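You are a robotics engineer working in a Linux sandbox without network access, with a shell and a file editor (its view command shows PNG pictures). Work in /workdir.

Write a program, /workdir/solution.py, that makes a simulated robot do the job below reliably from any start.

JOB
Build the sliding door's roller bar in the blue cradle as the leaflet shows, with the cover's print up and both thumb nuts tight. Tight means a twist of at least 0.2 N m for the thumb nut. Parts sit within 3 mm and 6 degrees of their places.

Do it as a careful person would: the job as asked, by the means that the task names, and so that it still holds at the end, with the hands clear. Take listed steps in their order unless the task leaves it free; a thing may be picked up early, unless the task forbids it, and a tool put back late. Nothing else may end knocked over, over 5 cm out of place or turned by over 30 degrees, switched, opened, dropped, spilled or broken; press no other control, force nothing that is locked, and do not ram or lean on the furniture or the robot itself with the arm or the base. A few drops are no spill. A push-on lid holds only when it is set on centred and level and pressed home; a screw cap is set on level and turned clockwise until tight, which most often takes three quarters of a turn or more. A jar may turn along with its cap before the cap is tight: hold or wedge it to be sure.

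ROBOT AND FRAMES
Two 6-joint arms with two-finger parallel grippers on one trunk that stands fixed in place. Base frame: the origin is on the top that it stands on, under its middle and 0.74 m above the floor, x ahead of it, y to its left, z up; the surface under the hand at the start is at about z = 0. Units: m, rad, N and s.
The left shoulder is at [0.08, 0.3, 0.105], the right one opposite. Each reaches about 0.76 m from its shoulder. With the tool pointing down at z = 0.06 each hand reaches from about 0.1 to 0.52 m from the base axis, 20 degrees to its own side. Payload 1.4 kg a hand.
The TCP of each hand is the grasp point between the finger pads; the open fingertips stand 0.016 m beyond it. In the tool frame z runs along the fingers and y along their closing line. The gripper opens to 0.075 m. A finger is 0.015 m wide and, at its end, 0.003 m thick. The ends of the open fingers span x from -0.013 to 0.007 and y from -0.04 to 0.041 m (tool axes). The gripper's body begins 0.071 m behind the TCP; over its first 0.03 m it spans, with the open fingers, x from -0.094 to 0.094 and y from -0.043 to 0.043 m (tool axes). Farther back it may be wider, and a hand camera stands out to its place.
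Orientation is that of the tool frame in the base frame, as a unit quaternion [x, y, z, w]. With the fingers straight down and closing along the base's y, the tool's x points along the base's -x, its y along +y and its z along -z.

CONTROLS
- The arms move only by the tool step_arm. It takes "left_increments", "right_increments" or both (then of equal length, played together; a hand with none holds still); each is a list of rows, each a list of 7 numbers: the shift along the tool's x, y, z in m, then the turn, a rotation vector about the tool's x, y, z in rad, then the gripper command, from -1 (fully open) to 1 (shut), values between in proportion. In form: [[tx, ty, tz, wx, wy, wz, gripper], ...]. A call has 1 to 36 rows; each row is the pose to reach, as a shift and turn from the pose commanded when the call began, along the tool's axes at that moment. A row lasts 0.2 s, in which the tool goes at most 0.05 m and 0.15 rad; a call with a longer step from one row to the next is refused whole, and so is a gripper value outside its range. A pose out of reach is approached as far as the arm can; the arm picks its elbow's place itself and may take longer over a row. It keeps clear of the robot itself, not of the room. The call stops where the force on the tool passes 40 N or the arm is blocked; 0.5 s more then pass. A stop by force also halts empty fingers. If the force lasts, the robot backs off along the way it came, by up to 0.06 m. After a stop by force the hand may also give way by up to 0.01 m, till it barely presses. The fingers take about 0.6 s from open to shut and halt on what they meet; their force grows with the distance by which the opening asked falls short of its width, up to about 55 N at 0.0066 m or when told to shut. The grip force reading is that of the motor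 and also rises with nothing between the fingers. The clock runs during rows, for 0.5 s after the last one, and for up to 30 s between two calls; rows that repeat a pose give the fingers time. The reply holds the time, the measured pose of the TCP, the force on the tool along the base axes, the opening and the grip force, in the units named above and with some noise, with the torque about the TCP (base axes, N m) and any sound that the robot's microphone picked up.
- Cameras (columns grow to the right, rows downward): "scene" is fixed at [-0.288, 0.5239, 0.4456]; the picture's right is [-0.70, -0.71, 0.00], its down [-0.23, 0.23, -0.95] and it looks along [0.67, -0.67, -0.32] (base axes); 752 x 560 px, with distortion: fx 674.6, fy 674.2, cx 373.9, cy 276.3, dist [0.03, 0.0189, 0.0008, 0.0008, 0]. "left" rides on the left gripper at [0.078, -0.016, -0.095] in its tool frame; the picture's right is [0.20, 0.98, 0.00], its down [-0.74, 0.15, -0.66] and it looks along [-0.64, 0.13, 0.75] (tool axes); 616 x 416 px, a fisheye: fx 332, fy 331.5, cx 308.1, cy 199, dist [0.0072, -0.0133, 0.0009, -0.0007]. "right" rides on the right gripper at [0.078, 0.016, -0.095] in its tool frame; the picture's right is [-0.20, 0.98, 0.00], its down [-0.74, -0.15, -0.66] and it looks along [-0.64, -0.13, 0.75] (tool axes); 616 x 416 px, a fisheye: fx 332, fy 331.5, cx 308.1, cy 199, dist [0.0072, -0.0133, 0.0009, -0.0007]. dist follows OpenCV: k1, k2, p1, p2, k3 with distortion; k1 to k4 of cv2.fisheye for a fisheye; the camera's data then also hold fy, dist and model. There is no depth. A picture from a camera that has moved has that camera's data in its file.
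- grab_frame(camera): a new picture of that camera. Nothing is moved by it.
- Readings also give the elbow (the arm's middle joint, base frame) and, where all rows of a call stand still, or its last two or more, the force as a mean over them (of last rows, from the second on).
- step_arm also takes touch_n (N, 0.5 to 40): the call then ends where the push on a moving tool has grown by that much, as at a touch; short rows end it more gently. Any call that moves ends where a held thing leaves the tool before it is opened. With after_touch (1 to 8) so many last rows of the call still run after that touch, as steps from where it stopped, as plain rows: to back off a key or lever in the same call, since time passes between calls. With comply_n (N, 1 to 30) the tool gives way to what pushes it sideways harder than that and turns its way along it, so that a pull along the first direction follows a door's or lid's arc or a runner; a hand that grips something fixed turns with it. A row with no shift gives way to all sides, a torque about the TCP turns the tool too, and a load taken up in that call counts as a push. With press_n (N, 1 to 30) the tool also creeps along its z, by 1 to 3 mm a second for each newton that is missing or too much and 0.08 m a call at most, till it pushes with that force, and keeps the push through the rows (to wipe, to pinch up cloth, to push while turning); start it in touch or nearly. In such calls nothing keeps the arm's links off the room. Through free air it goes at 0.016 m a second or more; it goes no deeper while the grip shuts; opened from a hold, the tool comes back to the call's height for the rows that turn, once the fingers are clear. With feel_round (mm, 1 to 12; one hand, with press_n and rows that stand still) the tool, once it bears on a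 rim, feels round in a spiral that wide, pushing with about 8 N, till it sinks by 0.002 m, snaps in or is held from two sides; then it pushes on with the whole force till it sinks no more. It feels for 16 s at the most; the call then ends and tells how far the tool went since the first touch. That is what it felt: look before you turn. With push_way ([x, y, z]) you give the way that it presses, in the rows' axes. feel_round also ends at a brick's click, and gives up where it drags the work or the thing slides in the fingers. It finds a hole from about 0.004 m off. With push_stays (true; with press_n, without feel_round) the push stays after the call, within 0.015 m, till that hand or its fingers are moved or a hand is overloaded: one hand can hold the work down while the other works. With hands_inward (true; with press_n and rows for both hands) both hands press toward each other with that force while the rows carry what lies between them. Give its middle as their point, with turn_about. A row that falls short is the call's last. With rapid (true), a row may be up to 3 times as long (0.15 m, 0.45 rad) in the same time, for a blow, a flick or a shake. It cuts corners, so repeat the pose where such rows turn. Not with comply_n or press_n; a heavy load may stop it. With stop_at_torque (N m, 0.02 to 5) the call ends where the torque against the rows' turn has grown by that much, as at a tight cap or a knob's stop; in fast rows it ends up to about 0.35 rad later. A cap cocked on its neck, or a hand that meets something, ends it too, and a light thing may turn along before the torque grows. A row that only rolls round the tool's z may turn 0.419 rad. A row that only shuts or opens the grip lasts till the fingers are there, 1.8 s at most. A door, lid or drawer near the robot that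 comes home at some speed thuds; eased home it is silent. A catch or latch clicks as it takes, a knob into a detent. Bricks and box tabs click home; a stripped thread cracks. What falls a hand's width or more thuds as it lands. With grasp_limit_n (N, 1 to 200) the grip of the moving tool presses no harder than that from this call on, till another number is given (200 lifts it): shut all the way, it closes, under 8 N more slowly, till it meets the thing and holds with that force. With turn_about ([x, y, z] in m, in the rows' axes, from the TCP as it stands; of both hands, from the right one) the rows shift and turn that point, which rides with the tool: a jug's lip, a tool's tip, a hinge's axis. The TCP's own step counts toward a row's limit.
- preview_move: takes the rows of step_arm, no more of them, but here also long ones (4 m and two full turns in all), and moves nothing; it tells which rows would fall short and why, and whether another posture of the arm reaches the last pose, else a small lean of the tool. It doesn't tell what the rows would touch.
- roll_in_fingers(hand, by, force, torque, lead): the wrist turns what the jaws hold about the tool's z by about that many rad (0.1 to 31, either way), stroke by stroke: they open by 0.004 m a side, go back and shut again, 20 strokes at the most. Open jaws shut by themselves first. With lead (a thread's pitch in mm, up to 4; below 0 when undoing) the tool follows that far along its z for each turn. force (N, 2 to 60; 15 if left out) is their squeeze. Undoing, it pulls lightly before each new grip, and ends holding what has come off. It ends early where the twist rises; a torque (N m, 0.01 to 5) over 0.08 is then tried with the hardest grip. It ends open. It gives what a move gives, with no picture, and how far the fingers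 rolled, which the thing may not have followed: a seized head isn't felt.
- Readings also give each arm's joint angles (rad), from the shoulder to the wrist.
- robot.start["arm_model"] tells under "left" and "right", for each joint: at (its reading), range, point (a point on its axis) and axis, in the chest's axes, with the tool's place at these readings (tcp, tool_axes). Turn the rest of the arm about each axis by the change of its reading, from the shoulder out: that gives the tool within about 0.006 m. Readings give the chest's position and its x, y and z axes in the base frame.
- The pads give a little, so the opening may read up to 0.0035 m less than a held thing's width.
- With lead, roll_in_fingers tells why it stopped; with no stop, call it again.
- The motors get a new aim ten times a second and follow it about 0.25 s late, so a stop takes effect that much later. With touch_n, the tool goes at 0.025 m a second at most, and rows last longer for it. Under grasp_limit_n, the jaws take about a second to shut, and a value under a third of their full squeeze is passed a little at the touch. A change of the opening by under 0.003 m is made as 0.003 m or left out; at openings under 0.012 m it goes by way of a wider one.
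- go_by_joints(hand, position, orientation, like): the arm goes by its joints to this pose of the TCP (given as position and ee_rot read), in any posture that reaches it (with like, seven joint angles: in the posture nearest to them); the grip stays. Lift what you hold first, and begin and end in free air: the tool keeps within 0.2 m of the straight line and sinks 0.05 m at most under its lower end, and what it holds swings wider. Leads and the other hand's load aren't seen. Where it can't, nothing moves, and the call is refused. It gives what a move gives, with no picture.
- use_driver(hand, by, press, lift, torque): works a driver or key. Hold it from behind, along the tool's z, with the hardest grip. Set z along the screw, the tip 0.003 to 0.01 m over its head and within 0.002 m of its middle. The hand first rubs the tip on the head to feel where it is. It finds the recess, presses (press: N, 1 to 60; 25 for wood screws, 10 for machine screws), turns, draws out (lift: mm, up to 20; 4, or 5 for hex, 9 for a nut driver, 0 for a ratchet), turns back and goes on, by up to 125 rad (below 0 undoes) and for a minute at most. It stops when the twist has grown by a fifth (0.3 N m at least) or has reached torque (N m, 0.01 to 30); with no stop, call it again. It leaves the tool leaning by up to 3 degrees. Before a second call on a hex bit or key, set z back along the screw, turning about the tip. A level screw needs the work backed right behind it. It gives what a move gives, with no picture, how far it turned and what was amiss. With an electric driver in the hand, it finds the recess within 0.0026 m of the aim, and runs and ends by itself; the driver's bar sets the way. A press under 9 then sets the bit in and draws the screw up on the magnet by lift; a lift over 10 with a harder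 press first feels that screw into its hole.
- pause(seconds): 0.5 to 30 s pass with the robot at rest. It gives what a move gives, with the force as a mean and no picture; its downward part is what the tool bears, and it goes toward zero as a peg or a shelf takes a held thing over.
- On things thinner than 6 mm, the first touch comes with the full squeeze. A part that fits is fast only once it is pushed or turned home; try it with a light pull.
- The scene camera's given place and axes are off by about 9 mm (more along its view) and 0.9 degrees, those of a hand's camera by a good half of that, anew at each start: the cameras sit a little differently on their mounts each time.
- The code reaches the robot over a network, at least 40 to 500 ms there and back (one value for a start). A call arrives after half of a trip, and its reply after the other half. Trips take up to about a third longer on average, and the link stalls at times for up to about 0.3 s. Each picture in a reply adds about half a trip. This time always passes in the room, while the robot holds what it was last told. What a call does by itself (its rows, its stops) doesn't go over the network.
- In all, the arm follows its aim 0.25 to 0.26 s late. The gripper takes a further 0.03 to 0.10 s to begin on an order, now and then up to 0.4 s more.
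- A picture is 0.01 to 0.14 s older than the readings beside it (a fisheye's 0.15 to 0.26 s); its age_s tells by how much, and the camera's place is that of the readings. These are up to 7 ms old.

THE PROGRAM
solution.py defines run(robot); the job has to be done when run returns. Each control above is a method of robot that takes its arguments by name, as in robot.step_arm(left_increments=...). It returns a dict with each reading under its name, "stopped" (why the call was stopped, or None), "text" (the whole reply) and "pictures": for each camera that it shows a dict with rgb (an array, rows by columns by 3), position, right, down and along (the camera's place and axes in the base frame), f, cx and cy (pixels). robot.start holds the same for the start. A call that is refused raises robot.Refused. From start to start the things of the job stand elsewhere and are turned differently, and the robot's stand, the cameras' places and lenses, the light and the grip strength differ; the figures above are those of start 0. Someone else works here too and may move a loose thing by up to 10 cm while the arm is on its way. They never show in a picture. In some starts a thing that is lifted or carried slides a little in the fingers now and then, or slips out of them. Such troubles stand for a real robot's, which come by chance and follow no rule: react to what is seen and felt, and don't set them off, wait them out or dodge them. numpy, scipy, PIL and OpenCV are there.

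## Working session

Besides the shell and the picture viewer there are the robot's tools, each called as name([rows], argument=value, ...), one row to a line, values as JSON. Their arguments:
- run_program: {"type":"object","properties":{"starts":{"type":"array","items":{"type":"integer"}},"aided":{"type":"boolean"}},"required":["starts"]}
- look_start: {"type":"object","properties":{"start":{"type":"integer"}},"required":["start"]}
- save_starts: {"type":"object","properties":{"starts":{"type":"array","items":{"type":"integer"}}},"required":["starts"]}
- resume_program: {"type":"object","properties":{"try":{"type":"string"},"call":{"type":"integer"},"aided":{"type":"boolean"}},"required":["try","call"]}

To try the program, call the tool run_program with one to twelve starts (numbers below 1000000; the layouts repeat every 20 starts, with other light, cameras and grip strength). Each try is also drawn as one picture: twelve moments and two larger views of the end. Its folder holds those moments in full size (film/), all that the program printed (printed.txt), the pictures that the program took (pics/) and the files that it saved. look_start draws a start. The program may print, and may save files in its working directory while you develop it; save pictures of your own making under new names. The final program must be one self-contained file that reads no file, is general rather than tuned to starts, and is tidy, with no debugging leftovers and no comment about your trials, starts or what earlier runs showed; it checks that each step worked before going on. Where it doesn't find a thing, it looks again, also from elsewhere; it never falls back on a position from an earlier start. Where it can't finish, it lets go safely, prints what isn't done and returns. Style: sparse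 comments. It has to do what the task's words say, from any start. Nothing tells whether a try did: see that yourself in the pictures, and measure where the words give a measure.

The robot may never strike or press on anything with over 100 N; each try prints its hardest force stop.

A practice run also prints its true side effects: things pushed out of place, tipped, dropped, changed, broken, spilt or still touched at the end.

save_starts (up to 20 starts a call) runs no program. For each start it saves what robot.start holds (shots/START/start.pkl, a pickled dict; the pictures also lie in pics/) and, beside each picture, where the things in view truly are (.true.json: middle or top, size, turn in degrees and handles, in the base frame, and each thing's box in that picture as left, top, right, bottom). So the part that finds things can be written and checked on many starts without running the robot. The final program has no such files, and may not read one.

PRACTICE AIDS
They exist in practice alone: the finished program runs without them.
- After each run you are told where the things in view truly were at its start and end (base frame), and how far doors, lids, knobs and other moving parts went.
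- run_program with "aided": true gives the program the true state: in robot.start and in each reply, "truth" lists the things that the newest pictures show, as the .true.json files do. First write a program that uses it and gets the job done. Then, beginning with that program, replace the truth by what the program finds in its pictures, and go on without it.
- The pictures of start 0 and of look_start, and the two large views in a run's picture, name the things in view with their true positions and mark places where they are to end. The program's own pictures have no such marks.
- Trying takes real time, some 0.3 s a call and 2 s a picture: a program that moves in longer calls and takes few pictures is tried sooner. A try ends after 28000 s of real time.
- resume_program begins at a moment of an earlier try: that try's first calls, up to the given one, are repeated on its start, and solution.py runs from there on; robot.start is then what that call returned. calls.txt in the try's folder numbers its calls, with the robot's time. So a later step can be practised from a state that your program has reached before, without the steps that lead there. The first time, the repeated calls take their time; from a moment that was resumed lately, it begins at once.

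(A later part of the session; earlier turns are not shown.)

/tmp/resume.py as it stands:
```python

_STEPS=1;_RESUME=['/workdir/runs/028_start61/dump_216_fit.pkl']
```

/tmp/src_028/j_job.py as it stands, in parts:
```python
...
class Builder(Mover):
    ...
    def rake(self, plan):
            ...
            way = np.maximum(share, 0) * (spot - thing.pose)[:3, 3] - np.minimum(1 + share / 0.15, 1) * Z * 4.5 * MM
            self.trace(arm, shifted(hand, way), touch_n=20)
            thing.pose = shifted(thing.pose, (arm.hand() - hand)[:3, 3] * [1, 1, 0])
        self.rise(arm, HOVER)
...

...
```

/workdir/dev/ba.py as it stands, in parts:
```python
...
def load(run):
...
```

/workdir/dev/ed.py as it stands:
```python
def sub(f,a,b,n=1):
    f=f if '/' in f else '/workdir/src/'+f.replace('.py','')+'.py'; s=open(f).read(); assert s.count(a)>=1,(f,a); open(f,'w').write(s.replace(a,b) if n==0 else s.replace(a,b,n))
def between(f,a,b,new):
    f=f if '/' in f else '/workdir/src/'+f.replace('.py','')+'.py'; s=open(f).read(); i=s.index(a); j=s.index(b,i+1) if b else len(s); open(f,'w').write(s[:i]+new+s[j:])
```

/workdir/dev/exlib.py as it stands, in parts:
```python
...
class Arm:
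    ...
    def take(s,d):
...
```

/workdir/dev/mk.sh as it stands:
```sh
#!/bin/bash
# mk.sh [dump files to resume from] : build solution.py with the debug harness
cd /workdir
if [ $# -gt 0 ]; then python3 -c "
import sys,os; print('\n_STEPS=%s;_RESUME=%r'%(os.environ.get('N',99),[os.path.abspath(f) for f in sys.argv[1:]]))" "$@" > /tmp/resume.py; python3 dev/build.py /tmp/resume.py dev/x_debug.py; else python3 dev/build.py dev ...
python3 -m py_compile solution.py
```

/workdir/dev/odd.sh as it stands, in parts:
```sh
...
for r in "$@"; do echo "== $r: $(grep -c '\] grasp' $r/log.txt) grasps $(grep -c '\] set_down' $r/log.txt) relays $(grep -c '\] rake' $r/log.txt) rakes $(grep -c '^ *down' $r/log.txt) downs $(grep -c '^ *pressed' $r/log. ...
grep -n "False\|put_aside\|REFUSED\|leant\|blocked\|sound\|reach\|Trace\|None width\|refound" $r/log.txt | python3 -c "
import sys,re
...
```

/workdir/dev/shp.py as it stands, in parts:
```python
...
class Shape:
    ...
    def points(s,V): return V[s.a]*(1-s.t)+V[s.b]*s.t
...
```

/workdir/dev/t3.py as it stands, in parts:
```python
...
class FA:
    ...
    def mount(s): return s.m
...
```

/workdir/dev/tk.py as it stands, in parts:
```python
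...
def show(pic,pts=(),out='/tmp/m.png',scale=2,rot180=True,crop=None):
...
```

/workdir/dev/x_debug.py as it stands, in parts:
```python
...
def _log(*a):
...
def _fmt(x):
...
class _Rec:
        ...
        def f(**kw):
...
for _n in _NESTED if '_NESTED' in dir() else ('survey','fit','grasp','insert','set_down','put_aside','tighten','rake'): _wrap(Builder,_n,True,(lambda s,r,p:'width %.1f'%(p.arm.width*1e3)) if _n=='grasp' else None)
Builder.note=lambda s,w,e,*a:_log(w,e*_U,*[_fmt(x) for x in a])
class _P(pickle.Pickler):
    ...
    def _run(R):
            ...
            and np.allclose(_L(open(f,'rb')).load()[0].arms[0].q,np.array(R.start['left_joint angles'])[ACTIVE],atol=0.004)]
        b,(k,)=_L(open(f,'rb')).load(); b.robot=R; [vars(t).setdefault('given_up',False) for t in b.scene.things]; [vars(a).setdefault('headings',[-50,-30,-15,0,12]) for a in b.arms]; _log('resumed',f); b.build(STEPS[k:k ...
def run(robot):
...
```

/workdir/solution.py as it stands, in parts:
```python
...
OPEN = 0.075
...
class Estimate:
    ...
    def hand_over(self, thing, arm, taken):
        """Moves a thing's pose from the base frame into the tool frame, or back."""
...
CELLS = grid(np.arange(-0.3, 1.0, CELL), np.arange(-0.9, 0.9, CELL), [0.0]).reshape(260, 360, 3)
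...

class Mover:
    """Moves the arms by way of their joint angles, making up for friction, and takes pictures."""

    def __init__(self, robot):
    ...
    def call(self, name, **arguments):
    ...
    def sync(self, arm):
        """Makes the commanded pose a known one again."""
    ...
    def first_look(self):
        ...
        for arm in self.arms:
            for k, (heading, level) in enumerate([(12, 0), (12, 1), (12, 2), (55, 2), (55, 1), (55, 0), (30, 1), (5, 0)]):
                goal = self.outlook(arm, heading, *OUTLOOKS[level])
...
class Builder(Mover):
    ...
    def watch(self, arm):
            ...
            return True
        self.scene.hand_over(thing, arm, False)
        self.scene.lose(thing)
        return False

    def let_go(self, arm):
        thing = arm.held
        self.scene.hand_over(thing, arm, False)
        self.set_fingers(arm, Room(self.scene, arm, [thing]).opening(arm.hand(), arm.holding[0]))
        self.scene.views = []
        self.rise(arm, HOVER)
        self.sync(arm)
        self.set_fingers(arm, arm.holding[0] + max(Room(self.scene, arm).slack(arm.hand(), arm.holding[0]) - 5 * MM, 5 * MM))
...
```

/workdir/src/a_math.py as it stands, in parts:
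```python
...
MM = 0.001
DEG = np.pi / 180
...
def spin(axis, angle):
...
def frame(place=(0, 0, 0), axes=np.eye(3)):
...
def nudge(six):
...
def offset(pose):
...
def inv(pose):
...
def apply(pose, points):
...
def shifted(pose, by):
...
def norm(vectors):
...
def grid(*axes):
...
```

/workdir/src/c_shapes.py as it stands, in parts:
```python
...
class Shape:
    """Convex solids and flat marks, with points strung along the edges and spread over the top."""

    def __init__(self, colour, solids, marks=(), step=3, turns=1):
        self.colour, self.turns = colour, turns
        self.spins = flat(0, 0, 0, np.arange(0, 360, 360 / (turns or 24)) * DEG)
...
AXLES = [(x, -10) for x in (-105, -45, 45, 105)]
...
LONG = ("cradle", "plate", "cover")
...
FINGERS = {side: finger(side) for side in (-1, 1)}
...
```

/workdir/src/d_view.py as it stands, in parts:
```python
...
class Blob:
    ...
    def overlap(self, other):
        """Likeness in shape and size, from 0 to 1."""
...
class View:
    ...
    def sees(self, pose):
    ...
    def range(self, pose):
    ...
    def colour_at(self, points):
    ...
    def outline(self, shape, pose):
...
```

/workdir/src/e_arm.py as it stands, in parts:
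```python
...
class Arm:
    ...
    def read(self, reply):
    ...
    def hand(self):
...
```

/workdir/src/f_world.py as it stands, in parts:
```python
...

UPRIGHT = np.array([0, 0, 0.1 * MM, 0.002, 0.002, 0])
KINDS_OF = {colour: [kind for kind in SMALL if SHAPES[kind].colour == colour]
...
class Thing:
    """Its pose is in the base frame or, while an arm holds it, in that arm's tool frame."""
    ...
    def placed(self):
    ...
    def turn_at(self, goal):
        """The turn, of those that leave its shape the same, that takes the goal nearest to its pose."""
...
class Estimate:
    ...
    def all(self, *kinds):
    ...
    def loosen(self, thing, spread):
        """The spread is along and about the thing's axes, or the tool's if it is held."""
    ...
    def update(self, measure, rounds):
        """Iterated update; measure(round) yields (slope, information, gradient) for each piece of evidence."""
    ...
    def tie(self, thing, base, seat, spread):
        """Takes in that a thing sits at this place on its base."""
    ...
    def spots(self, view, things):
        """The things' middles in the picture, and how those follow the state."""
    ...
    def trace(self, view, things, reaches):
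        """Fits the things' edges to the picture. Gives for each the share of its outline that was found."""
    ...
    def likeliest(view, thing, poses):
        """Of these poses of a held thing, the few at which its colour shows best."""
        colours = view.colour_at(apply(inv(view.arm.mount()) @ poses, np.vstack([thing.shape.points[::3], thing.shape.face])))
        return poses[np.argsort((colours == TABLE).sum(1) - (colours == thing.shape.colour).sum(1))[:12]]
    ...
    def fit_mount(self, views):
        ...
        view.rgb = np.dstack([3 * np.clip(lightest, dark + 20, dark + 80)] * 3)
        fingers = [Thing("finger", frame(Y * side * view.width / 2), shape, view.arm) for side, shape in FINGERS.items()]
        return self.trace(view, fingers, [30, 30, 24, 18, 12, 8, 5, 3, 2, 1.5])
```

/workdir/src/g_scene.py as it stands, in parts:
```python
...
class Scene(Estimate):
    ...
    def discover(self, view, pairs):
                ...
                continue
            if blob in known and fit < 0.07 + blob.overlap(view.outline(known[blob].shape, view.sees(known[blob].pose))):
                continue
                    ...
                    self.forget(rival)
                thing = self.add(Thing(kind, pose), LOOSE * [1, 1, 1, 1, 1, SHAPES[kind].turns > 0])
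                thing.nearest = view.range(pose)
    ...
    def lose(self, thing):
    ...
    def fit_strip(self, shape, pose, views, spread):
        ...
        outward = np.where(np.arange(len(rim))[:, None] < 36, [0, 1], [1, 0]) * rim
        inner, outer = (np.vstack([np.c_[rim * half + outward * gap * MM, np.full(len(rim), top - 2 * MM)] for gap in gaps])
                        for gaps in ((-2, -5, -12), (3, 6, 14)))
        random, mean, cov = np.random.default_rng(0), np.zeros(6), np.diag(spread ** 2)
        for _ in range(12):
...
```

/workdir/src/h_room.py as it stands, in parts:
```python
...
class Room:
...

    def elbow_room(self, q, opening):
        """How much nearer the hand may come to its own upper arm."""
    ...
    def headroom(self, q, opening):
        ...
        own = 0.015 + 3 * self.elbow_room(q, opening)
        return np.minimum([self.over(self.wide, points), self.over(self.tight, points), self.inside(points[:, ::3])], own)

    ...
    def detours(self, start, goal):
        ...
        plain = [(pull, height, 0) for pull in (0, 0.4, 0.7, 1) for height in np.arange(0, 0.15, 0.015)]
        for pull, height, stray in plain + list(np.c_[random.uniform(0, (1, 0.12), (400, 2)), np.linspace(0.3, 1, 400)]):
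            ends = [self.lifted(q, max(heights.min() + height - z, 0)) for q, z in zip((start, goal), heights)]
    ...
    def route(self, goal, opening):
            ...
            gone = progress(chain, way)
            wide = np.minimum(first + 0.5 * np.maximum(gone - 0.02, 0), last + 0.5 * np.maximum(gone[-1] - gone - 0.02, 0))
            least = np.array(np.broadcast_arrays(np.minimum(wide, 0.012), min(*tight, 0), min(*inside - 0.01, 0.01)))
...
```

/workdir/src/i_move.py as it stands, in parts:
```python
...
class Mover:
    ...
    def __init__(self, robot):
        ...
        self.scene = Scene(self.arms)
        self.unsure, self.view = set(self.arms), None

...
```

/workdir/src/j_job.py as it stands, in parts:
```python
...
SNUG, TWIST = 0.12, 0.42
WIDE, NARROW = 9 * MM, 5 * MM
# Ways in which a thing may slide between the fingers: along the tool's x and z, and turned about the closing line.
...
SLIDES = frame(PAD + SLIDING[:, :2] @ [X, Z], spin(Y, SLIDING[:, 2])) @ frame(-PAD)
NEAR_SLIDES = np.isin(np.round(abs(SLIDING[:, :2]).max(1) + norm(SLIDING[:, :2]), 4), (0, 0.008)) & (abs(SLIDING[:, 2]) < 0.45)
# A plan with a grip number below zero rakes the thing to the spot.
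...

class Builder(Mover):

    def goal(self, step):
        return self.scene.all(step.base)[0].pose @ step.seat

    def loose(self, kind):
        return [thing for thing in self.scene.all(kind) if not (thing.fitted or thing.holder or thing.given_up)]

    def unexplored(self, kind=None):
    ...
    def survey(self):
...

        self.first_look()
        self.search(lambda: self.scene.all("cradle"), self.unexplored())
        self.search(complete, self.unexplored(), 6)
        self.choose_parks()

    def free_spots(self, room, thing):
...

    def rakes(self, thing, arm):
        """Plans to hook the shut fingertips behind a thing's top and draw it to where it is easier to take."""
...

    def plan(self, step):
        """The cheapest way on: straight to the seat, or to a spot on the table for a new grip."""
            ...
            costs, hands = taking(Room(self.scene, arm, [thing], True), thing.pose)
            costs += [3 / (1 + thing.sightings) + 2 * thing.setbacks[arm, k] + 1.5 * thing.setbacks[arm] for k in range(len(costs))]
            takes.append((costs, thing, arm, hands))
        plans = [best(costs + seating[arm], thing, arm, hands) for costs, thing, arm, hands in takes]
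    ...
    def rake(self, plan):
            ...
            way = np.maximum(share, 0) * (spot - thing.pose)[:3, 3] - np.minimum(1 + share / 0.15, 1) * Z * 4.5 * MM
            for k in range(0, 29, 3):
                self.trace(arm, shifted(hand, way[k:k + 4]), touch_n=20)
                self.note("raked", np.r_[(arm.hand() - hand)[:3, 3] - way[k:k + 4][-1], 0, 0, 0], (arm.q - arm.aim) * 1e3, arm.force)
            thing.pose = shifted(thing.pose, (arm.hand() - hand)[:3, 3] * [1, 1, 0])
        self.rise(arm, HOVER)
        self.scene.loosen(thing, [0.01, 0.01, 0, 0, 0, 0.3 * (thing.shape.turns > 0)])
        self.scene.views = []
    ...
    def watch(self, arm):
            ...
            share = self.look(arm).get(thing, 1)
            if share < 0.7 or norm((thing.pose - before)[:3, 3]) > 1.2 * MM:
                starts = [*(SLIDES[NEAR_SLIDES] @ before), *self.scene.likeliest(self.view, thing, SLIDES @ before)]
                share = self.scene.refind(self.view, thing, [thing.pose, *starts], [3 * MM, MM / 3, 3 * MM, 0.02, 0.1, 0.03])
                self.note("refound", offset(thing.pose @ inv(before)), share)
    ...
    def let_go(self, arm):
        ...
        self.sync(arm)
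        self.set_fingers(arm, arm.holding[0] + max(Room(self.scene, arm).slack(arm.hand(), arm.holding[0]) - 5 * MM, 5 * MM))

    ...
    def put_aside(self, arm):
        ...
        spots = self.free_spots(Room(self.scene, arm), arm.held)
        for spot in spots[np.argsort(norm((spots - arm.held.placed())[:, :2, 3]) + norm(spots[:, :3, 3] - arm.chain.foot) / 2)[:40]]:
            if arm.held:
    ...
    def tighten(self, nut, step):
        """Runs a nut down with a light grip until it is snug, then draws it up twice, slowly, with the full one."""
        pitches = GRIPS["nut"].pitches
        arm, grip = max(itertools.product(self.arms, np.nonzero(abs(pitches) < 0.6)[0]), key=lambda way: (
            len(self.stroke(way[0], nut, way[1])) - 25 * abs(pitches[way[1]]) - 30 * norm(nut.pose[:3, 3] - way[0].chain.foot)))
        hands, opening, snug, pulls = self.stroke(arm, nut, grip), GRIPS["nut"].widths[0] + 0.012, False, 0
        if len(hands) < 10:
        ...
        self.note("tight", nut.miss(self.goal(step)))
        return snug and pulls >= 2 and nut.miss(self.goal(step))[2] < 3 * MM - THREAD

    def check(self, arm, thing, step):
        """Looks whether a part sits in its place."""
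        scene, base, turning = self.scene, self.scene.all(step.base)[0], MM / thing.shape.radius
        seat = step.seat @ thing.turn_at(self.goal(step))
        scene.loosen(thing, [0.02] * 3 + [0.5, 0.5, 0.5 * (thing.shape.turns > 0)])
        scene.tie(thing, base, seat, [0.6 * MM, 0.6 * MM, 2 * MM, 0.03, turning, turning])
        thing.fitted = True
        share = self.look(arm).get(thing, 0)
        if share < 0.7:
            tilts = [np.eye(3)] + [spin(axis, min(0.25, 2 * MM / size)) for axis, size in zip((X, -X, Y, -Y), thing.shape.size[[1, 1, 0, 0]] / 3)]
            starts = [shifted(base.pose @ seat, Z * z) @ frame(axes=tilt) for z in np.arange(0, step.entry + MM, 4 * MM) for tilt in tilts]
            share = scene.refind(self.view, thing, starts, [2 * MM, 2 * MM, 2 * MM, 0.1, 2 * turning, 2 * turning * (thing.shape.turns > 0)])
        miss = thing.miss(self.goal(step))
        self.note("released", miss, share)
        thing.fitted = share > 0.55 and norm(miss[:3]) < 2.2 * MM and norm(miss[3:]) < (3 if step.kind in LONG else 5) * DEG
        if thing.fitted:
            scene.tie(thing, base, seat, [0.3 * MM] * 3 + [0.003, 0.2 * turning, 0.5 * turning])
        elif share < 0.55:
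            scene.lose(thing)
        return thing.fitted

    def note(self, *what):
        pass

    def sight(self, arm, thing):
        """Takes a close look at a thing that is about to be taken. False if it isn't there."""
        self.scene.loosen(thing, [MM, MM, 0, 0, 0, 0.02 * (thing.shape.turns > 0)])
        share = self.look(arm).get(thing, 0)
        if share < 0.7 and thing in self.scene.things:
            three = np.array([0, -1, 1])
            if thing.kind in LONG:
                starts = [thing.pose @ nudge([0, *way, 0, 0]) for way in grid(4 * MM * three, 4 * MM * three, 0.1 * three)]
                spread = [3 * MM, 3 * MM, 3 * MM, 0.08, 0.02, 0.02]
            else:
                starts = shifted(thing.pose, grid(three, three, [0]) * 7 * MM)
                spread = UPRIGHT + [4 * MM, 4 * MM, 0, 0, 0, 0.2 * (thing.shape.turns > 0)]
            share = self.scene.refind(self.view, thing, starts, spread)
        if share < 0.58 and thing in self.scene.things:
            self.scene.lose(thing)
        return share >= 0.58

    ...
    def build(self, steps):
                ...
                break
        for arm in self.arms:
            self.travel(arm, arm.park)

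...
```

```bash
cd /workdir; python3 - <<'E'
import sys,re,glob,json; sys.path.insert(0,'dev')
from ed import *
between('j_job','            for k in range(0, 29, 3):','            thing.pose = shifted(thing.pose, (arm.hand()','            self.trace(arm, shifted(hand, way), touch_n=20)\n')
s=open('src/j_job.py').read()
s=re.sub(r'\n *self\.note\(.*','',s).replace('''    def note(self, *what):
        pass

''','')
open('src/j_job.py','w').write(s)
print({k:{(t['tilt']) for f in glob.glob('shots/%d/pics/*.true.json'%k) for t in (lambda j:j if isinstance(j,list) else j.get('things',[]))(json.load(open(f))) if 'cover' in t['name']} for k in range(20)})
E
awk 'length>120{print FILENAME":"FNR": "length}' src/*.py; cat dev/build.py
```

```text
{0: {0}, 1: {0}, 2: {0}, 3: {0}, 4: {0}, 5: {0}, 6: {0}, 7: {0}, 8: {0}, 9: {0}, 10: {0}, 11: {0}, 12: {0}, 13: {0}, 14: {0}, 15: {0}, 16: {0}, 17: {0}, 18: {0}, 19: {0}}
src/f_world.py:260: 126
src/f_world.py:290: 121
src/g_scene.py:54: 121
src/g_scene.py:182: 124
src/h_room.py:115: 122
src/h_room.py:149: 121
src/h_room.py:162: 123
src/i_move.py:150: 122
src/j_job.py:23: 127
src/j_job.py:82: 124
src/j_job.py:86: 136
src/j_job.py:89: 121
src/j_job.py:110: 132
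src/j_job.py:170: 125
src/j_job.py:183: 125
src/j_job.py:211: 133
src/j_job.py:283: 128
src/j_job.py:323: 146
src/j_job.py:324: 139
src/j_job.py:325: 141
src/j_job.py:327: 124
src/j_job.py:341: 123
src/j_job.py:366: 121
"""build.py [extra files...] -> solution.py  (src/*.py + extras)"""
import sys,glob,os
os.chdir('/workdir')
extra=[a for a in sys.argv[1:] if not a.startswith('-')]
only=[a[1:] for a in sys.argv[1:] if a.startswith('-')]
files=[f for f in sorted(glob.glob('src/[a-z]_*.py')) if not only or os.path.basename(f)[0] in only[0]]
open('solution.py','w').write(''.join(open(f).read() for f in files+extra))
```

```bash
cd /workdir; cat > dev/moved.py <<'E'
import sys,pickle,numpy as np,re
# things of the job that showed up at a new place on the table before the program touched that kind
for run in sys.argv[1:]:
    try: L=pickle.load(open(run+'/log.pkl','rb'))
    except Exception: continue
    log=open(run+'/log.txt').read(); first={}
    for m in re.finditer(r'#(\d+)\] (?:grasp|rake) \(\S+ (\w+)',log): first.setdefault(m[2],int(m[1]))
    seen={}; out=[]
    for i,(n,k,d) in enumerate(L):
        for t in d.get('truth') or []:
            kind={'axle plate':'plate','cover plate':'cover','track guide':'guide'}.get(t['name'])
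            c=np.array(t['centre'])
            if kind and i<=first.get(kind,1e9):
                if kind in seen and np.linalg.norm(c-seen[kind])>0.01: out.append('%s@%d %d'%(kind,i,1e3*np.linalg.norm(c-seen[kind])))
                seen[kind]=c
            if t['tilt']>45 and any(w in t['name'] for w in('bush','wheel','spacer','nut','buffer','guide')) and t['name'] not in seen:
                seen[t['name']]=1; out.append('TILT %s@%d %s %d'%(t['name'],i,(c*1e3).round(),t['tilt']))
    drops=re.findall(r'#(\d+) .*left the tool',log)
    if out or drops: print(run,out,'drops',drops)
E
python3 dev/moved.py runs/01[3-9]* runs/02[078]*
```

```text
runs/020_start43 [] drops ['56']
runs/020_start46 ['TILT flanged bush@509 [ 426. -207.    8.] 103'] drops []
runs/027_start51 ['guide@279 80'] drops []
runs/027_start54 [] drops ['336']
runs/027_start58 ['TILT flanged bush@139 [150.  32.   8.] 103'] drops []
runs/028_start66 [] drops ['516']
runs/028_start77 [] drops ['364']
```

```bash
cd /workdir; python3 - <<'E'
import sys; sys.path.insert(0,'dev')
from ed import *
between('j_job','    def check(self','', '''    def check(self, arm, thing, step):
        """Looks whether a part sits in its place."""
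        scene, shape, base = self.scene, thing.shape, self.scene.all(step.base)[0]
        seat, turning = step.seat @ thing.turn_at(self.goal(step)), MM / shape.radius
        scene.loosen(thing, [0.02] * 3 + [0.5, 0.5, 0.5 * shape.sided])
        scene.tie(thing, base, seat, [0.6 * MM, 0.6 * MM, 2 * MM, 0.03, turning, turning])
        thing.fitted = True
        share = self.look(arm).get(thing, 0)
        if share < WELL_SEEN:
            pitch, roll = np.minimum(6 * MM / shape.size[:2], 0.25)
            tilts = frame(axes=np.vstack([spin(X, [0, roll, -roll]), spin(Y, [pitch, -pitch])]))
            raised = shifted(base.pose @ seat, Z * np.arange(0, step.entry + MM, 4 * MM)[:, None])
            spread = [2 * MM] * 3 + [0.1, 2 * turning, 2 * turning * shape.sided]
            share = scene.refind(self.view, thing, (raised[:, None] @ tilts).reshape(-1, 4, 4), spread)
        miss, askew = thing.miss(self.goal(step)), (3 if step.kind in LONG else 5) * DEG
        thing.fitted = share >= SEEN and norm(miss[:3]) < 2.2 * MM and norm(miss[3:]) < askew
        if thing.fitted:
            scene.tie(thing, base, seat, [0.3 * MM] * 3 + [0.003, 0.2 * turning, 0.5 * turning])
        elif share < SEEN:
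            scene.lose(thing)
        return thing.fitted

    def sight(self, arm, thing):
        """Takes a close look at a thing that is about to be taken. False if it isn't there."""
        self.scene.loosen(thing, [MM, MM, 0, 0, 0, 0.02 * thing.shape.sided])
        share, three = self.look(arm).get(thing, 0), np.array([0, -1, 1])
        if thing not in self.scene.things:
            return False
        if share < WELL_SEEN:
            if thing.kind in LONG:
                ways = grid([0], np.arange(-12, 13, 4) * MM, 4 * MM * three, 0.1 * three, [0], [0])
                starts, spread = [thing.pose @ nudge(way) for way in ways], [3 * MM] * 3 + [0.08, 0.02, 0.02]
            else:
                starts = shifted(thing.pose, grid(three, three, [0]) * 7 * MM)
                spread = UPRIGHT + [4 * MM, 4 * MM, 0, 0, 0, 0.2 * thing.shape.sided]
            share = self.scene.refind(self.view, thing, starts, spread)
        if share < SEEN:
            self.scene.lose(thing)
        return share >= SEEN

    def approach(self, plan, hover):
        """Brings the hand over a thing, with the fingers set, and looks at it."""
        _, thing, arm, k, _, _ = plan
        self.make_way(arm)
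        self.preset(arm, 0 if k < 0 else Room(self.scene, arm).gape(hover, GRIPS[thing.kind].widths[k]))
        if self.arrive(arm, hover, afar=True):
            return self.sight(arm, thing)
        thing.setbacks.update([arm, (arm, k)])
        return False

    def fit(self, step):
        """Gets a part to its seat, planning anew after each close look and each move. Gives the part."""
        sighted, until = None, self.time + PATIENCE
        for _ in range(40):
            if self.time > until or not self.search(lambda: self.loose(step.kind), self.unexplored(step.kind)):
                break
            cost, thing, arm, k, hand, spot = plan = self.plan(step)
            if np.isinf(cost):
                thing.given_up = True
                continue
            hover = shifted(hand, Z * (RAKE_HOVER if k < 0 else HOVER))
            away = offset(inv(hover) @ arm.hand())
            if sighted != (arm, thing) or norm(away[:3]) > 0.012 or norm(away[3:]) > 0.3:
                sighted = (arm, thing) if self.approach(plan, hover) else None
                continue
            sighted = None
            if k < 0:
                thing.setbacks = collections.Counter({(arm, k): thing.setbacks[arm, k] + 1})
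                self.rake(plan)
            elif not self.grasp(plan):
                thing.setbacks.update([arm, (arm, k)])
            elif spot is not None:
                self.set_down(arm, spot)
            elif self.insert(arm, step):
                return thing
            if arm.held:
                thing.setbacks.update([arm, (arm, k)])
                self.put_aside(arm)

    def carry_out(self, step):
        seated = [t for t in self.scene.all(step.kind) if t.fitted and norm(t.miss(self.goal(step))[:2]) < 5 * MM]
        part = seated[0] if seated else self.fit(step)
        return part and (step.kind != "nut" or self.tighten(part, step))

    def stand_back(self):
        """Sets down or lets go of what the hands hold, and parks the arms."""
        for arm in self.arms:
            if arm.held:
                self.put_aside(arm)
            elif arm.grip == 1 and arm.width > 3 * MM:
                self.relax(arm)
                self.set_fingers(arm, arm.width + WIDE)
                self.rise(arm, HOVER)
        for arm in self.arms:
            self.make_way(arm)

    def persist(self, action, *arguments):
        """Tries an action up to three times, from a fresh start each time."""
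        for _ in range(3):
            try:
                if action(*arguments):
                    return True
            except Exception as error:
                print("Interrupted by", repr(error))
            self.unsure = set(self.arms)
            self.stand_back()
            for thing in self.scene.things:
                thing.given_up = False
        return False

    def assemble(self):
        while self.steps and self.persist(self.carry_out, self.steps[0]):
            self.steps.pop(0)
        self.stand_back()


def run(robot):
    builder = Builder(robot)
    try:
        builder.first_look()
        if builder.persist(builder.survey):
            builder.assemble()
    except Exception as error:
        print("Stopped by", repr(error))
    left = ", ".join(step.kind for step in builder.steps)
    print(f"Not done: {left}." if left else "The roller bar is built and both nuts are tight.")
''')
sub('j_job','''class Builder(Mover):

''','''class Builder(Mover):
    """Works through the leaflet's steps."""

    def __init__(self, robot):
        super().__init__(robot)
        self.steps = list(STEPS)

''')
sub('j_job','''        self.first_look()
        self.search(lambda: self.scene.all("cradle"), self.unexplored())
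        self.search(complete, self.unexplored(), 6)
        self.choose_parks()
''','''        if not self.search(lambda: self.scene.all("cradle"), self.unexplored()):
            return False
        self.search(complete, self.unexplored(), 6)
        self.choose_parks()
        return True
''')
sub('j_job','''        return snug and pulls >= 2 and nut.miss(self.goal(step))[2] < 3 * MM - THREAD''','''        sunk = -nut.miss(self.goal(step))[2]
        nut.fitted = sunk > 1.5 * MM
        return snug and pulls >= 2 and sunk > THREAD / 2''')
sub('j_job','arm.holding[0] + max(Room(self.scene, arm).slack(arm.hand(), arm.holding[0]) - 5 * MM, 5 * MM))','Room(self.scene, arm).gape(arm.hand(), arm.holding[0]))')
sub('h_room','''    def elbow_room(self''','''    def gape(self, hand, width):
        """The opening that gives the best view of a thing."""
        return width + max(self.slack(hand, width) - 5 * MM, 5 * MM)

    def elbow_room(self''')
sub('j_job','(thing.shape.turns > 0)','thing.shape.sided',0)
sub('g_scene','SHAPES[kind].turns > 0','SHAPES[kind].sided')
sub('f_world','thing.shape.turns > 0','thing.shape.sided')
sub('c_shapes','self.colour, self.turns = colour, turns','self.colour, self.turns, self.sided = colour, turns, turns > 0')
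sub('c_shapes','''spread over the top."""''','''spread over the top.

    It looks the same at so many turns about its z axis; 0 if it is round.
    """''')
sub('f_world','UPRIGHT = np','''# Shares of a thing's outline that have to show.
SEEN, WELL_SEEN = 0.57, 0.7
UPRIGHT = np''')
sub('f_world','share < 0.58','share < SEEN')
sub('j_job','share < 0.7 or','share < WELL_SEEN or')
sub('j_job','WIDE, NARROW =','PATIENCE = 450\nWIDE, NARROW =')
sub('i_move','self.unsure, self.view = set(self.arms), None','self.unsure, self.view, self.time = set(self.arms), None, robot.start["time"]')
sub('i_move','''        for arm in self.arms:
            arm.read(reply)''','''        self.time = reply["time"]
        for arm in self.arms:
            arm.read(reply)''')
# long lines
sub('f_world','''        colours = view.colour_at(apply(inv(view.arm.mount()) @ poses, np.vstack([thing.shape.points[::3], thing.shape.face])))''','''        points = np.vstack([thing.shape.points[::3], thing.shape.face])
        colours = view.colour_at(apply(inv(view.arm.mount()) @ poses, points))''')
sub('f_world','''Thing("finger", frame(Y * side * view.width / 2), shape, view.arm) for side, shape in FINGERS.items()]''','''Thing("finger", frame(Y * side * view.width / 2), FINGERS[side], view.arm) for side in FINGERS]''')
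sub('g_scene','''            if blob in known and fit < 0.07 + blob.overlap(view.outline(known[blob].shape, view.sees(known[blob].pose))):''','''            taken_for = known.get(blob)
            if taken_for and fit < 0.07 + blob.overlap(view.outline(taken_for.shape, view.sees(taken_for.pose))):''')
between('g_scene','        inner, outer = (np.vstack','        random, mean','''        level = np.full(len(rim), top - 2 * MM)
        inner, outer = (np.vstack([np.c_[rim * half + outward * gap * MM, level] for gap in gaps])
                        for gaps in ((-2, -5, -12), (3, 6, 14)))
''')
sub('h_room','''        return np.minimum([self.over(self.wide, points), self.over(self.tight, points), self.inside(points[:, ::3])], own)''','''        rooms = self.over(self.wide, points), self.over(self.tight, points), self.inside(points[:, ::3])
        return np.minimum(rooms, own)''')
sub('h_room','''        for pull, height, stray in plain + list(np.c_[random.uniform(0, (1, 0.12), (400, 2)), np.linspace(0.3, 1, 400)]):''','''        wild = np.c_[random.uniform(0, (1, 0.12), (400, 2)), np.linspace(0.3, 1, 400)]
        for pull, height, stray in [*plain, *wild]:''')
sub('h_room','''            wide = np.minimum(first + 0.5 * np.maximum(gone - 0.02, 0), last + 0.5 * np.maximum(gone[-1] - gone - 0.02, 0))''','''            wide = np.min([[first], [last]] + 0.5 * np.maximum([gone - 0.02, gone[-1] - gone - 0.02], 0), 0)''')
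sub('j_job','''NEAR_SLIDES = np.isin(np.round(abs(SLIDING[:, :2]).max(1) + norm(SLIDING[:, :2]), 4), (0, 0.008)) & (abs(SLIDING[:, 2]) < 0.45)''','''NEAR_SLIDES = np.isin(np.round(norm(SLIDING[:, :2]) / MM, 1), (0, 4)) & (abs(SLIDING[:, 2]) < 0.45)''')
between('j_job','    def rakes(self','    def plan(self','''    def awkwardness(self, pose):
        """How far a place is from where either arm works best."""
        return min(abs(norm(pose[:3, 3] - arm.chain.foot) - 0.35) for arm in self.arms)

    def rakes(self, thing, arm):
        """Plans to hook the shut fingertips behind a thing's top and draw it to where it is easier to take."""
        room, top, shut = Room(self.scene, arm, [thing], True), thing.shape.top, np.zeros(len(RAKES))
        better = max(self.awkwardness(thing.pose) - 0.025, 0.15)
        for at in np.array(AXLES if thing.kind == "plate" else [(0, 0)]) * MM:
            crown = top[norm(top[:, :2] - at) < 0.025]
            crown = apply(thing.pose, crown[crown[:, 2] > crown[:, 2].max() - MM])
            middle = crown.mean(0)
            for heading, length in itertools.product(range(0, 360, 15), (0.035, 0.07, 0.11)):
                axes, way = spin(Z, heading * DEG), -1 - heading // 30
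                pull = -axes[:, 0] * length
                spot = shifted(thing.pose, pull)
                if pull @ (middle - thing.pose[:3, 3]) < -1e-4 or self.awkwardness(spot) > better:
                    continue
                hook = frame(middle + axes[:, 0] * ((crown - middle) @ axes[:, 0]).max(), axes)
                costs = np.mean([room.rate(shifted(hook, share * pull)[None], RAKES, shut, lift)[0]
                                 for share, lift in ((0, RAKE_HOVER), (0.33, 0), (0.67, 0), (1, 0))], 0)
                swept = apply(shifted(thing.pose, np.linspace(0.2, 1, 5)[:, None] * pull), thing.shape.face)
                costs += 9 + 20 * (self.awkwardness(spot) + (room.tight[fine_cell(swept)] > 0).mean())
                costs += 3 * thing.setbacks[arm, way]
                yield Plan(costs.min(), thing, arm, way, hook @ RAKES[costs.argmin()], spot)

''')
sub('j_job','''            costs += [3 / (1 + thing.sightings) + 2 * thing.setbacks[arm, k] + 1.5 * thing.setbacks[arm] for k in range(len(costs))]
            takes.append((costs, thing, arm, hands))''','''            costs += [2 * thing.setbacks[arm, k] + 1.5 * thing.setbacks[arm] for k in range(len(costs))]
            takes.append((costs + 3 / (1 + thing.sightings), thing, arm, hands))''')
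sub('j_job','''                share = self.scene.refind(self.view, thing, [thing.pose, *starts], [3 * MM, MM / 3, 3 * MM, 0.02, 0.1, 0.03])''','''                self.scene.refind(self.view, thing, [thing.pose, *starts], [3 * MM, MM / 3, 3 * MM, 0.02, 0.1, 0.03])''')
sub('j_job','''        for spot in spots[np.argsort(norm((spots - arm.held.placed())[:, :2, 3]) + norm(spots[:, :3, 3] - arm.chain.foot) / 2)[:40]]:''','''        far = norm((spots - arm.held.placed())[:, :2, 3]) + norm(spots[:, :3, 3] - arm.chain.foot) / 2
        for spot in spots[np.argsort(far)[:40]]:''')
sub('j_job','''        pitches = GRIPS["nut"].pitches
''','''        pitches = abs(GRIPS["nut"].pitches)

        def ease(arm, grip):
            return len(self.stroke(arm, nut, grip)) - 25 * pitches[grip] - 30 * norm(nut.pose[:3, 3] - arm.chain.foot)

''')
between('j_job','        arm, grip = max(itertools','        hands, opening, snug','''        arm, grip = max(itertools.product(self.arms, np.nonzero(pitches < 0.6)[0]), key=lambda way: ease(*way))
''')
# harness
D='/workdir/dev/x_debug.py'
sub(D,"Builder.note=lambda s,w,e,*a:_log(w,e*_U,*[_fmt(x) for x in a])",'''def _after(name,f):
    g=getattr(Builder,name)
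    def h(s,*a,**k):
        held=[(x.held,x.held.pose) for x in s.arms if x.held]; r=g(s,*a,**k); f(s,r,held,*a); return r
    setattr(Builder,name,h)
_after('line_up',lambda s,r,h,arm,step:r and _log('hover',arm.held.miss(s.goal(step))*_U))
_after('lower',lambda s,r,h,arm,goal,force=12:_log('down' if force<20 else 'pressed',arm.held.miss(goal)*_U))
_after('watch',lambda s,r,h,arm:_log('dropped') if not r else (abs(offset(h[0][0].pose@inv(h[0][1]))*_U)>[2,2,2,5,5,5]).any() and _log('slipped',offset(h[0][0].pose@inv(h[0][1]))*_U))
_after('check',lambda s,r,h,arm,t,step:_log('released',t.miss(s.goal(step))*_U,r))
_after('follow_nut',lambda s,r,h,arm,t,g:_log('nut',t.miss(s.goal(s.steps[0]))[:3]*1e3,len(r)))
_co=Builder.carry_out
def _co2(s,step):
    try: return _co(s,step)
    except Exception: _log(traceback.format_exc()); raise
Builder.carry_out=_co2''')
sub(D,"b.build(STEPS[k:k+_STEPS])","b.steps=STEPS[k:k+_STEPS]; b.time=R.start['time']; b.assemble(); print(len(b.steps),'left')")
sub('/workdir/dev/odd.sh','refound" $r','slipped\\|dropped" $r')
E
awk 'length>120{print FILENAME":"FNR": "length}' src/*.py; dev/mk.sh; python3 -m pyflakes --version; python3 - <<'E'
import pickle
L=pickle.load(open('/workdir/runs/029_start61/log.pkl','rb'))
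print({(n,'time' in d) for n,k,d in L})
E
```

```text
src/i_move.py:151: 122
{('grab_frame', False), ('step_arm', True), ('start', True), ('go_by_joints', True)}
python3.13: No module named pyflakes
```

```bash
cd /workdir; python3 - <<'E'
import pickle,numpy as np
np.set_printoptions(precision=0,suppress=True,linewidth=200)
for run,c in (('020_start43',56),('027_start54',336),('028_start66',516),('028_start77',364)):
    L=pickle.load(open('runs/%s/log.pkl'%run,'rb')); print(run)
    for i in range(c-3,c+1):
        n,k,d=L[i]
        if n=='step_arm':
            s='left' if 'left_increments' in k else 'right'
            print('  ',i,'t %.1f'%d['time'],len(k[s+'_increments']),np.array(d[s+'_position'])*1e3,d[s+'_grip_width'],(d['stopped'] or '')[:60])
E
python3 - <<'E'
import re,glob
for f in sorted(glob.glob('/workdir/runs/02[078]_*/log.txt')):
    out=[];t0=None;kind=None;nl=0
    for l in open(f):
        m=re.search(r'\] grasp \(\S+ (\w+)',l)
        if m: kind=m[1]; nl=0
        if 'look' in l: nl+=1
        m=re.search(r'refound \[(.*)\]',l)
        if m:
            v=[float(x) for x in m[1].split()]
            if max(map(abs,v[:3]))>2.8 or max(map(abs,v[3:]))>5: out.append('%s/%d(%.0f,%.0f,%.0f°)'%(kind,nl,v[0],v[2],v[4]))
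    if out: print(f[14:25],' '.join(out))
E
```

```text
020_start43
   53 t 110.4 13 [396. 214.  29.] 0.0168 
   54 t 111.6 2 [396. 214.  29.] 0.0036 
   55 t 113.7 8 [392. 215.  50.] 0.0036 
   56 t 116.3 36 [394. 202.  81.] 0.0 stopped in row 7 (left hand): the held thing left the tool; 
027_start54
   333 t 754.5 13 [ 462. -248.   27.] 0.059 
   334 t 756.2 2 [ 462. -248.   27.] 0.0454 
   335 t 758.4 8 [ 461. -248.   47.] 0.0454 
   336 t 763.2 32 [348. -63. 109.] 0.0 stopped in row 18 (right hand): the held thing left the tool
028_start66
   513 t 1240.8 13 [ 393. -368.   21.] 0.0393 
   514 t 1242.0 2 [ 392. -367.   20.] 0.0252 
   515 t 1244.1 8 [ 392. -367.   45.] 0.0252 
   516 t 1247.4 21 [ 339. -325.  111.] 0.0 stopped in row 12 (right hand): the held thing left the tool
028_start77
   361 t 849.8 14 [338. -27.  28.] 0.059 
   362 t 853.2 14 [338. -29.  27.] 0.059 
   363 t 855.0 2 [338. -29.  27.] 0.0454 
   364 t 857.1 8 [341. -28.  55.] 0.0 stopped in row 8 (left hand): the held thing left the tool; 
020_start46 plate/1(7,-3,2°) plate/3(-0,4,-1°)
020_start50 bush/1(-4,0,-3°)
027_start47 buffer/3(6,-2,-24°) buffer/5(-6,5,24°) buffer/1(-4,7,7°)
027_start48 bush/1(-6,2,-2°)
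027_start51 cover/1(1,6,-0°)
027_start55 plate/1(0,3,2°)
027_start58 bush/1(-11,-2,26°)
028_start64 cover/1(5,6,-0°)
```

```bash
cd /workdir; cat > dev/x_fault.py <<'E'


# test harness only: lets carried things fall at a random moment
_FR=np.random.default_rng(int(''.join(c for c in os.getcwd()[-12:] if c.isdigit()) or 0))
_fsend=Mover.send; _fbring=Builder.bring; _ffit=Builder.fit
def _send2(s,arm,aims,**o):
    if _S.get('drop') and arm.held and len(aims)>8:
        _S['drop']=False; k=int(_FR.integers(2,min(19,len(aims)-4))); w=arm.holding[1]; call=s.call
        def c(name,**kw):
            rows=kw[arm.side+'_increments']; rows[k+5:]=[]
            for r in rows[k:k+4]: r[6]=float(1-2*(w+0.006)/OPEN)
            d=dict(call(name,**kw)); d['stopped']='the held thing left the tool'; _log('FAULT',arm.held.kind,'row',k,'#%d'%_S['calls'],_fmt(arm.held.placed())); return d
        s.call=c
        try: r=_fsend(s,arm,aims,**o)
        finally: del s.call
        s.sync(arm); _fsend(s,arm,[arm.aim]*2); return r
    return _fsend(s,arm,aims,**o)
def _bring2(s,arm,*a):
    _S['drop']=_S.pop('armed',False)
    try: return _fbring(s,arm,*a)
    finally: _S['drop']=False
def _fit3(s,step):
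    if step not in _S.setdefault('had',[]): _S['had'].append(step); _S['armed']=_FR.random()<_FP.get(step.kind,_FP['*'])
    return _ffit(s,step)
Mover.send=_send2; Builder.bring=_bring2; Builder.fit=_fit3
if _FP.get('skip'):
    PATIENCE=_FP['skip']
    def _as(s):
        while s.steps:
            st=s.steps[0]
            if st.kind=='plate':
                if not s.persist(s.carry_out,st): return
            else:
                try: ok=s.fit(st)
                except Exception: _log(traceback.format_exc()); ok=False; s.stand_back()
                if not ok: print('failed',_fmt(st))
            s.steps.pop(0)
    Builder.assemble=_as
    Mover.search.__defaults__=(8,)
E
cat > dev/mkf.sh <<'E'
#!/bin/bash
# mkf.sh "{'*':1,'skip':150}" [dumps]: debug build with injected drops
cd /workdir; P=$1; shift; dev/mk.sh "$@"; echo "_FP=$P" >> solution.py; cat dev/x_fault.py >> solution.py; python3 -m py_compile solution.py
E
chmod +x dev/mkf.sh; python3 - <<'E'
import sys; sys.path.insert(0,'dev')
from ed import *
sub('i_move','''            for k, (heading, level) in enumerate([(12, 0), (12, 1), (12, 2), (55, 2), (55, 1), (55, 0), (30, 1), (5, 0)]):''','''            for k, (heading, level) in enumerate(FIRST_LOOKS):''')
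sub('i_move','''

class Mover:''','''FIRST_LOOKS = [(12, 0), (12, 1), (12, 2), (55, 2), (55, 1), (55, 0), (30, 1), (5, 0)]


class Mover:''')
sub('j_job','''        self.scene.hand_over(thing, arm, False)
        self.scene.lose(thing)
        return False
''','''        self.scene.hand_over(thing, arm, False)
        self.look_for(thing)
        return False

    def look_for(self, thing):
        """Forgets a thing that has gone astray, and looks for it around its last place."""
        count = len(self.scene.all(thing.kind))
        self.scene.lose(thing)
        around = np.exp(-(norm((CELLS - thing.pose[:3, 3])[..., :2]) / 0.1) ** 2)
        self.search(lambda: len(self.scene.all(thing.kind)) >= count, 10 * around, 4)
''')
E
dev/mkf.sh "{'*':1,'skip':130}"
```

```text
(no output)
```

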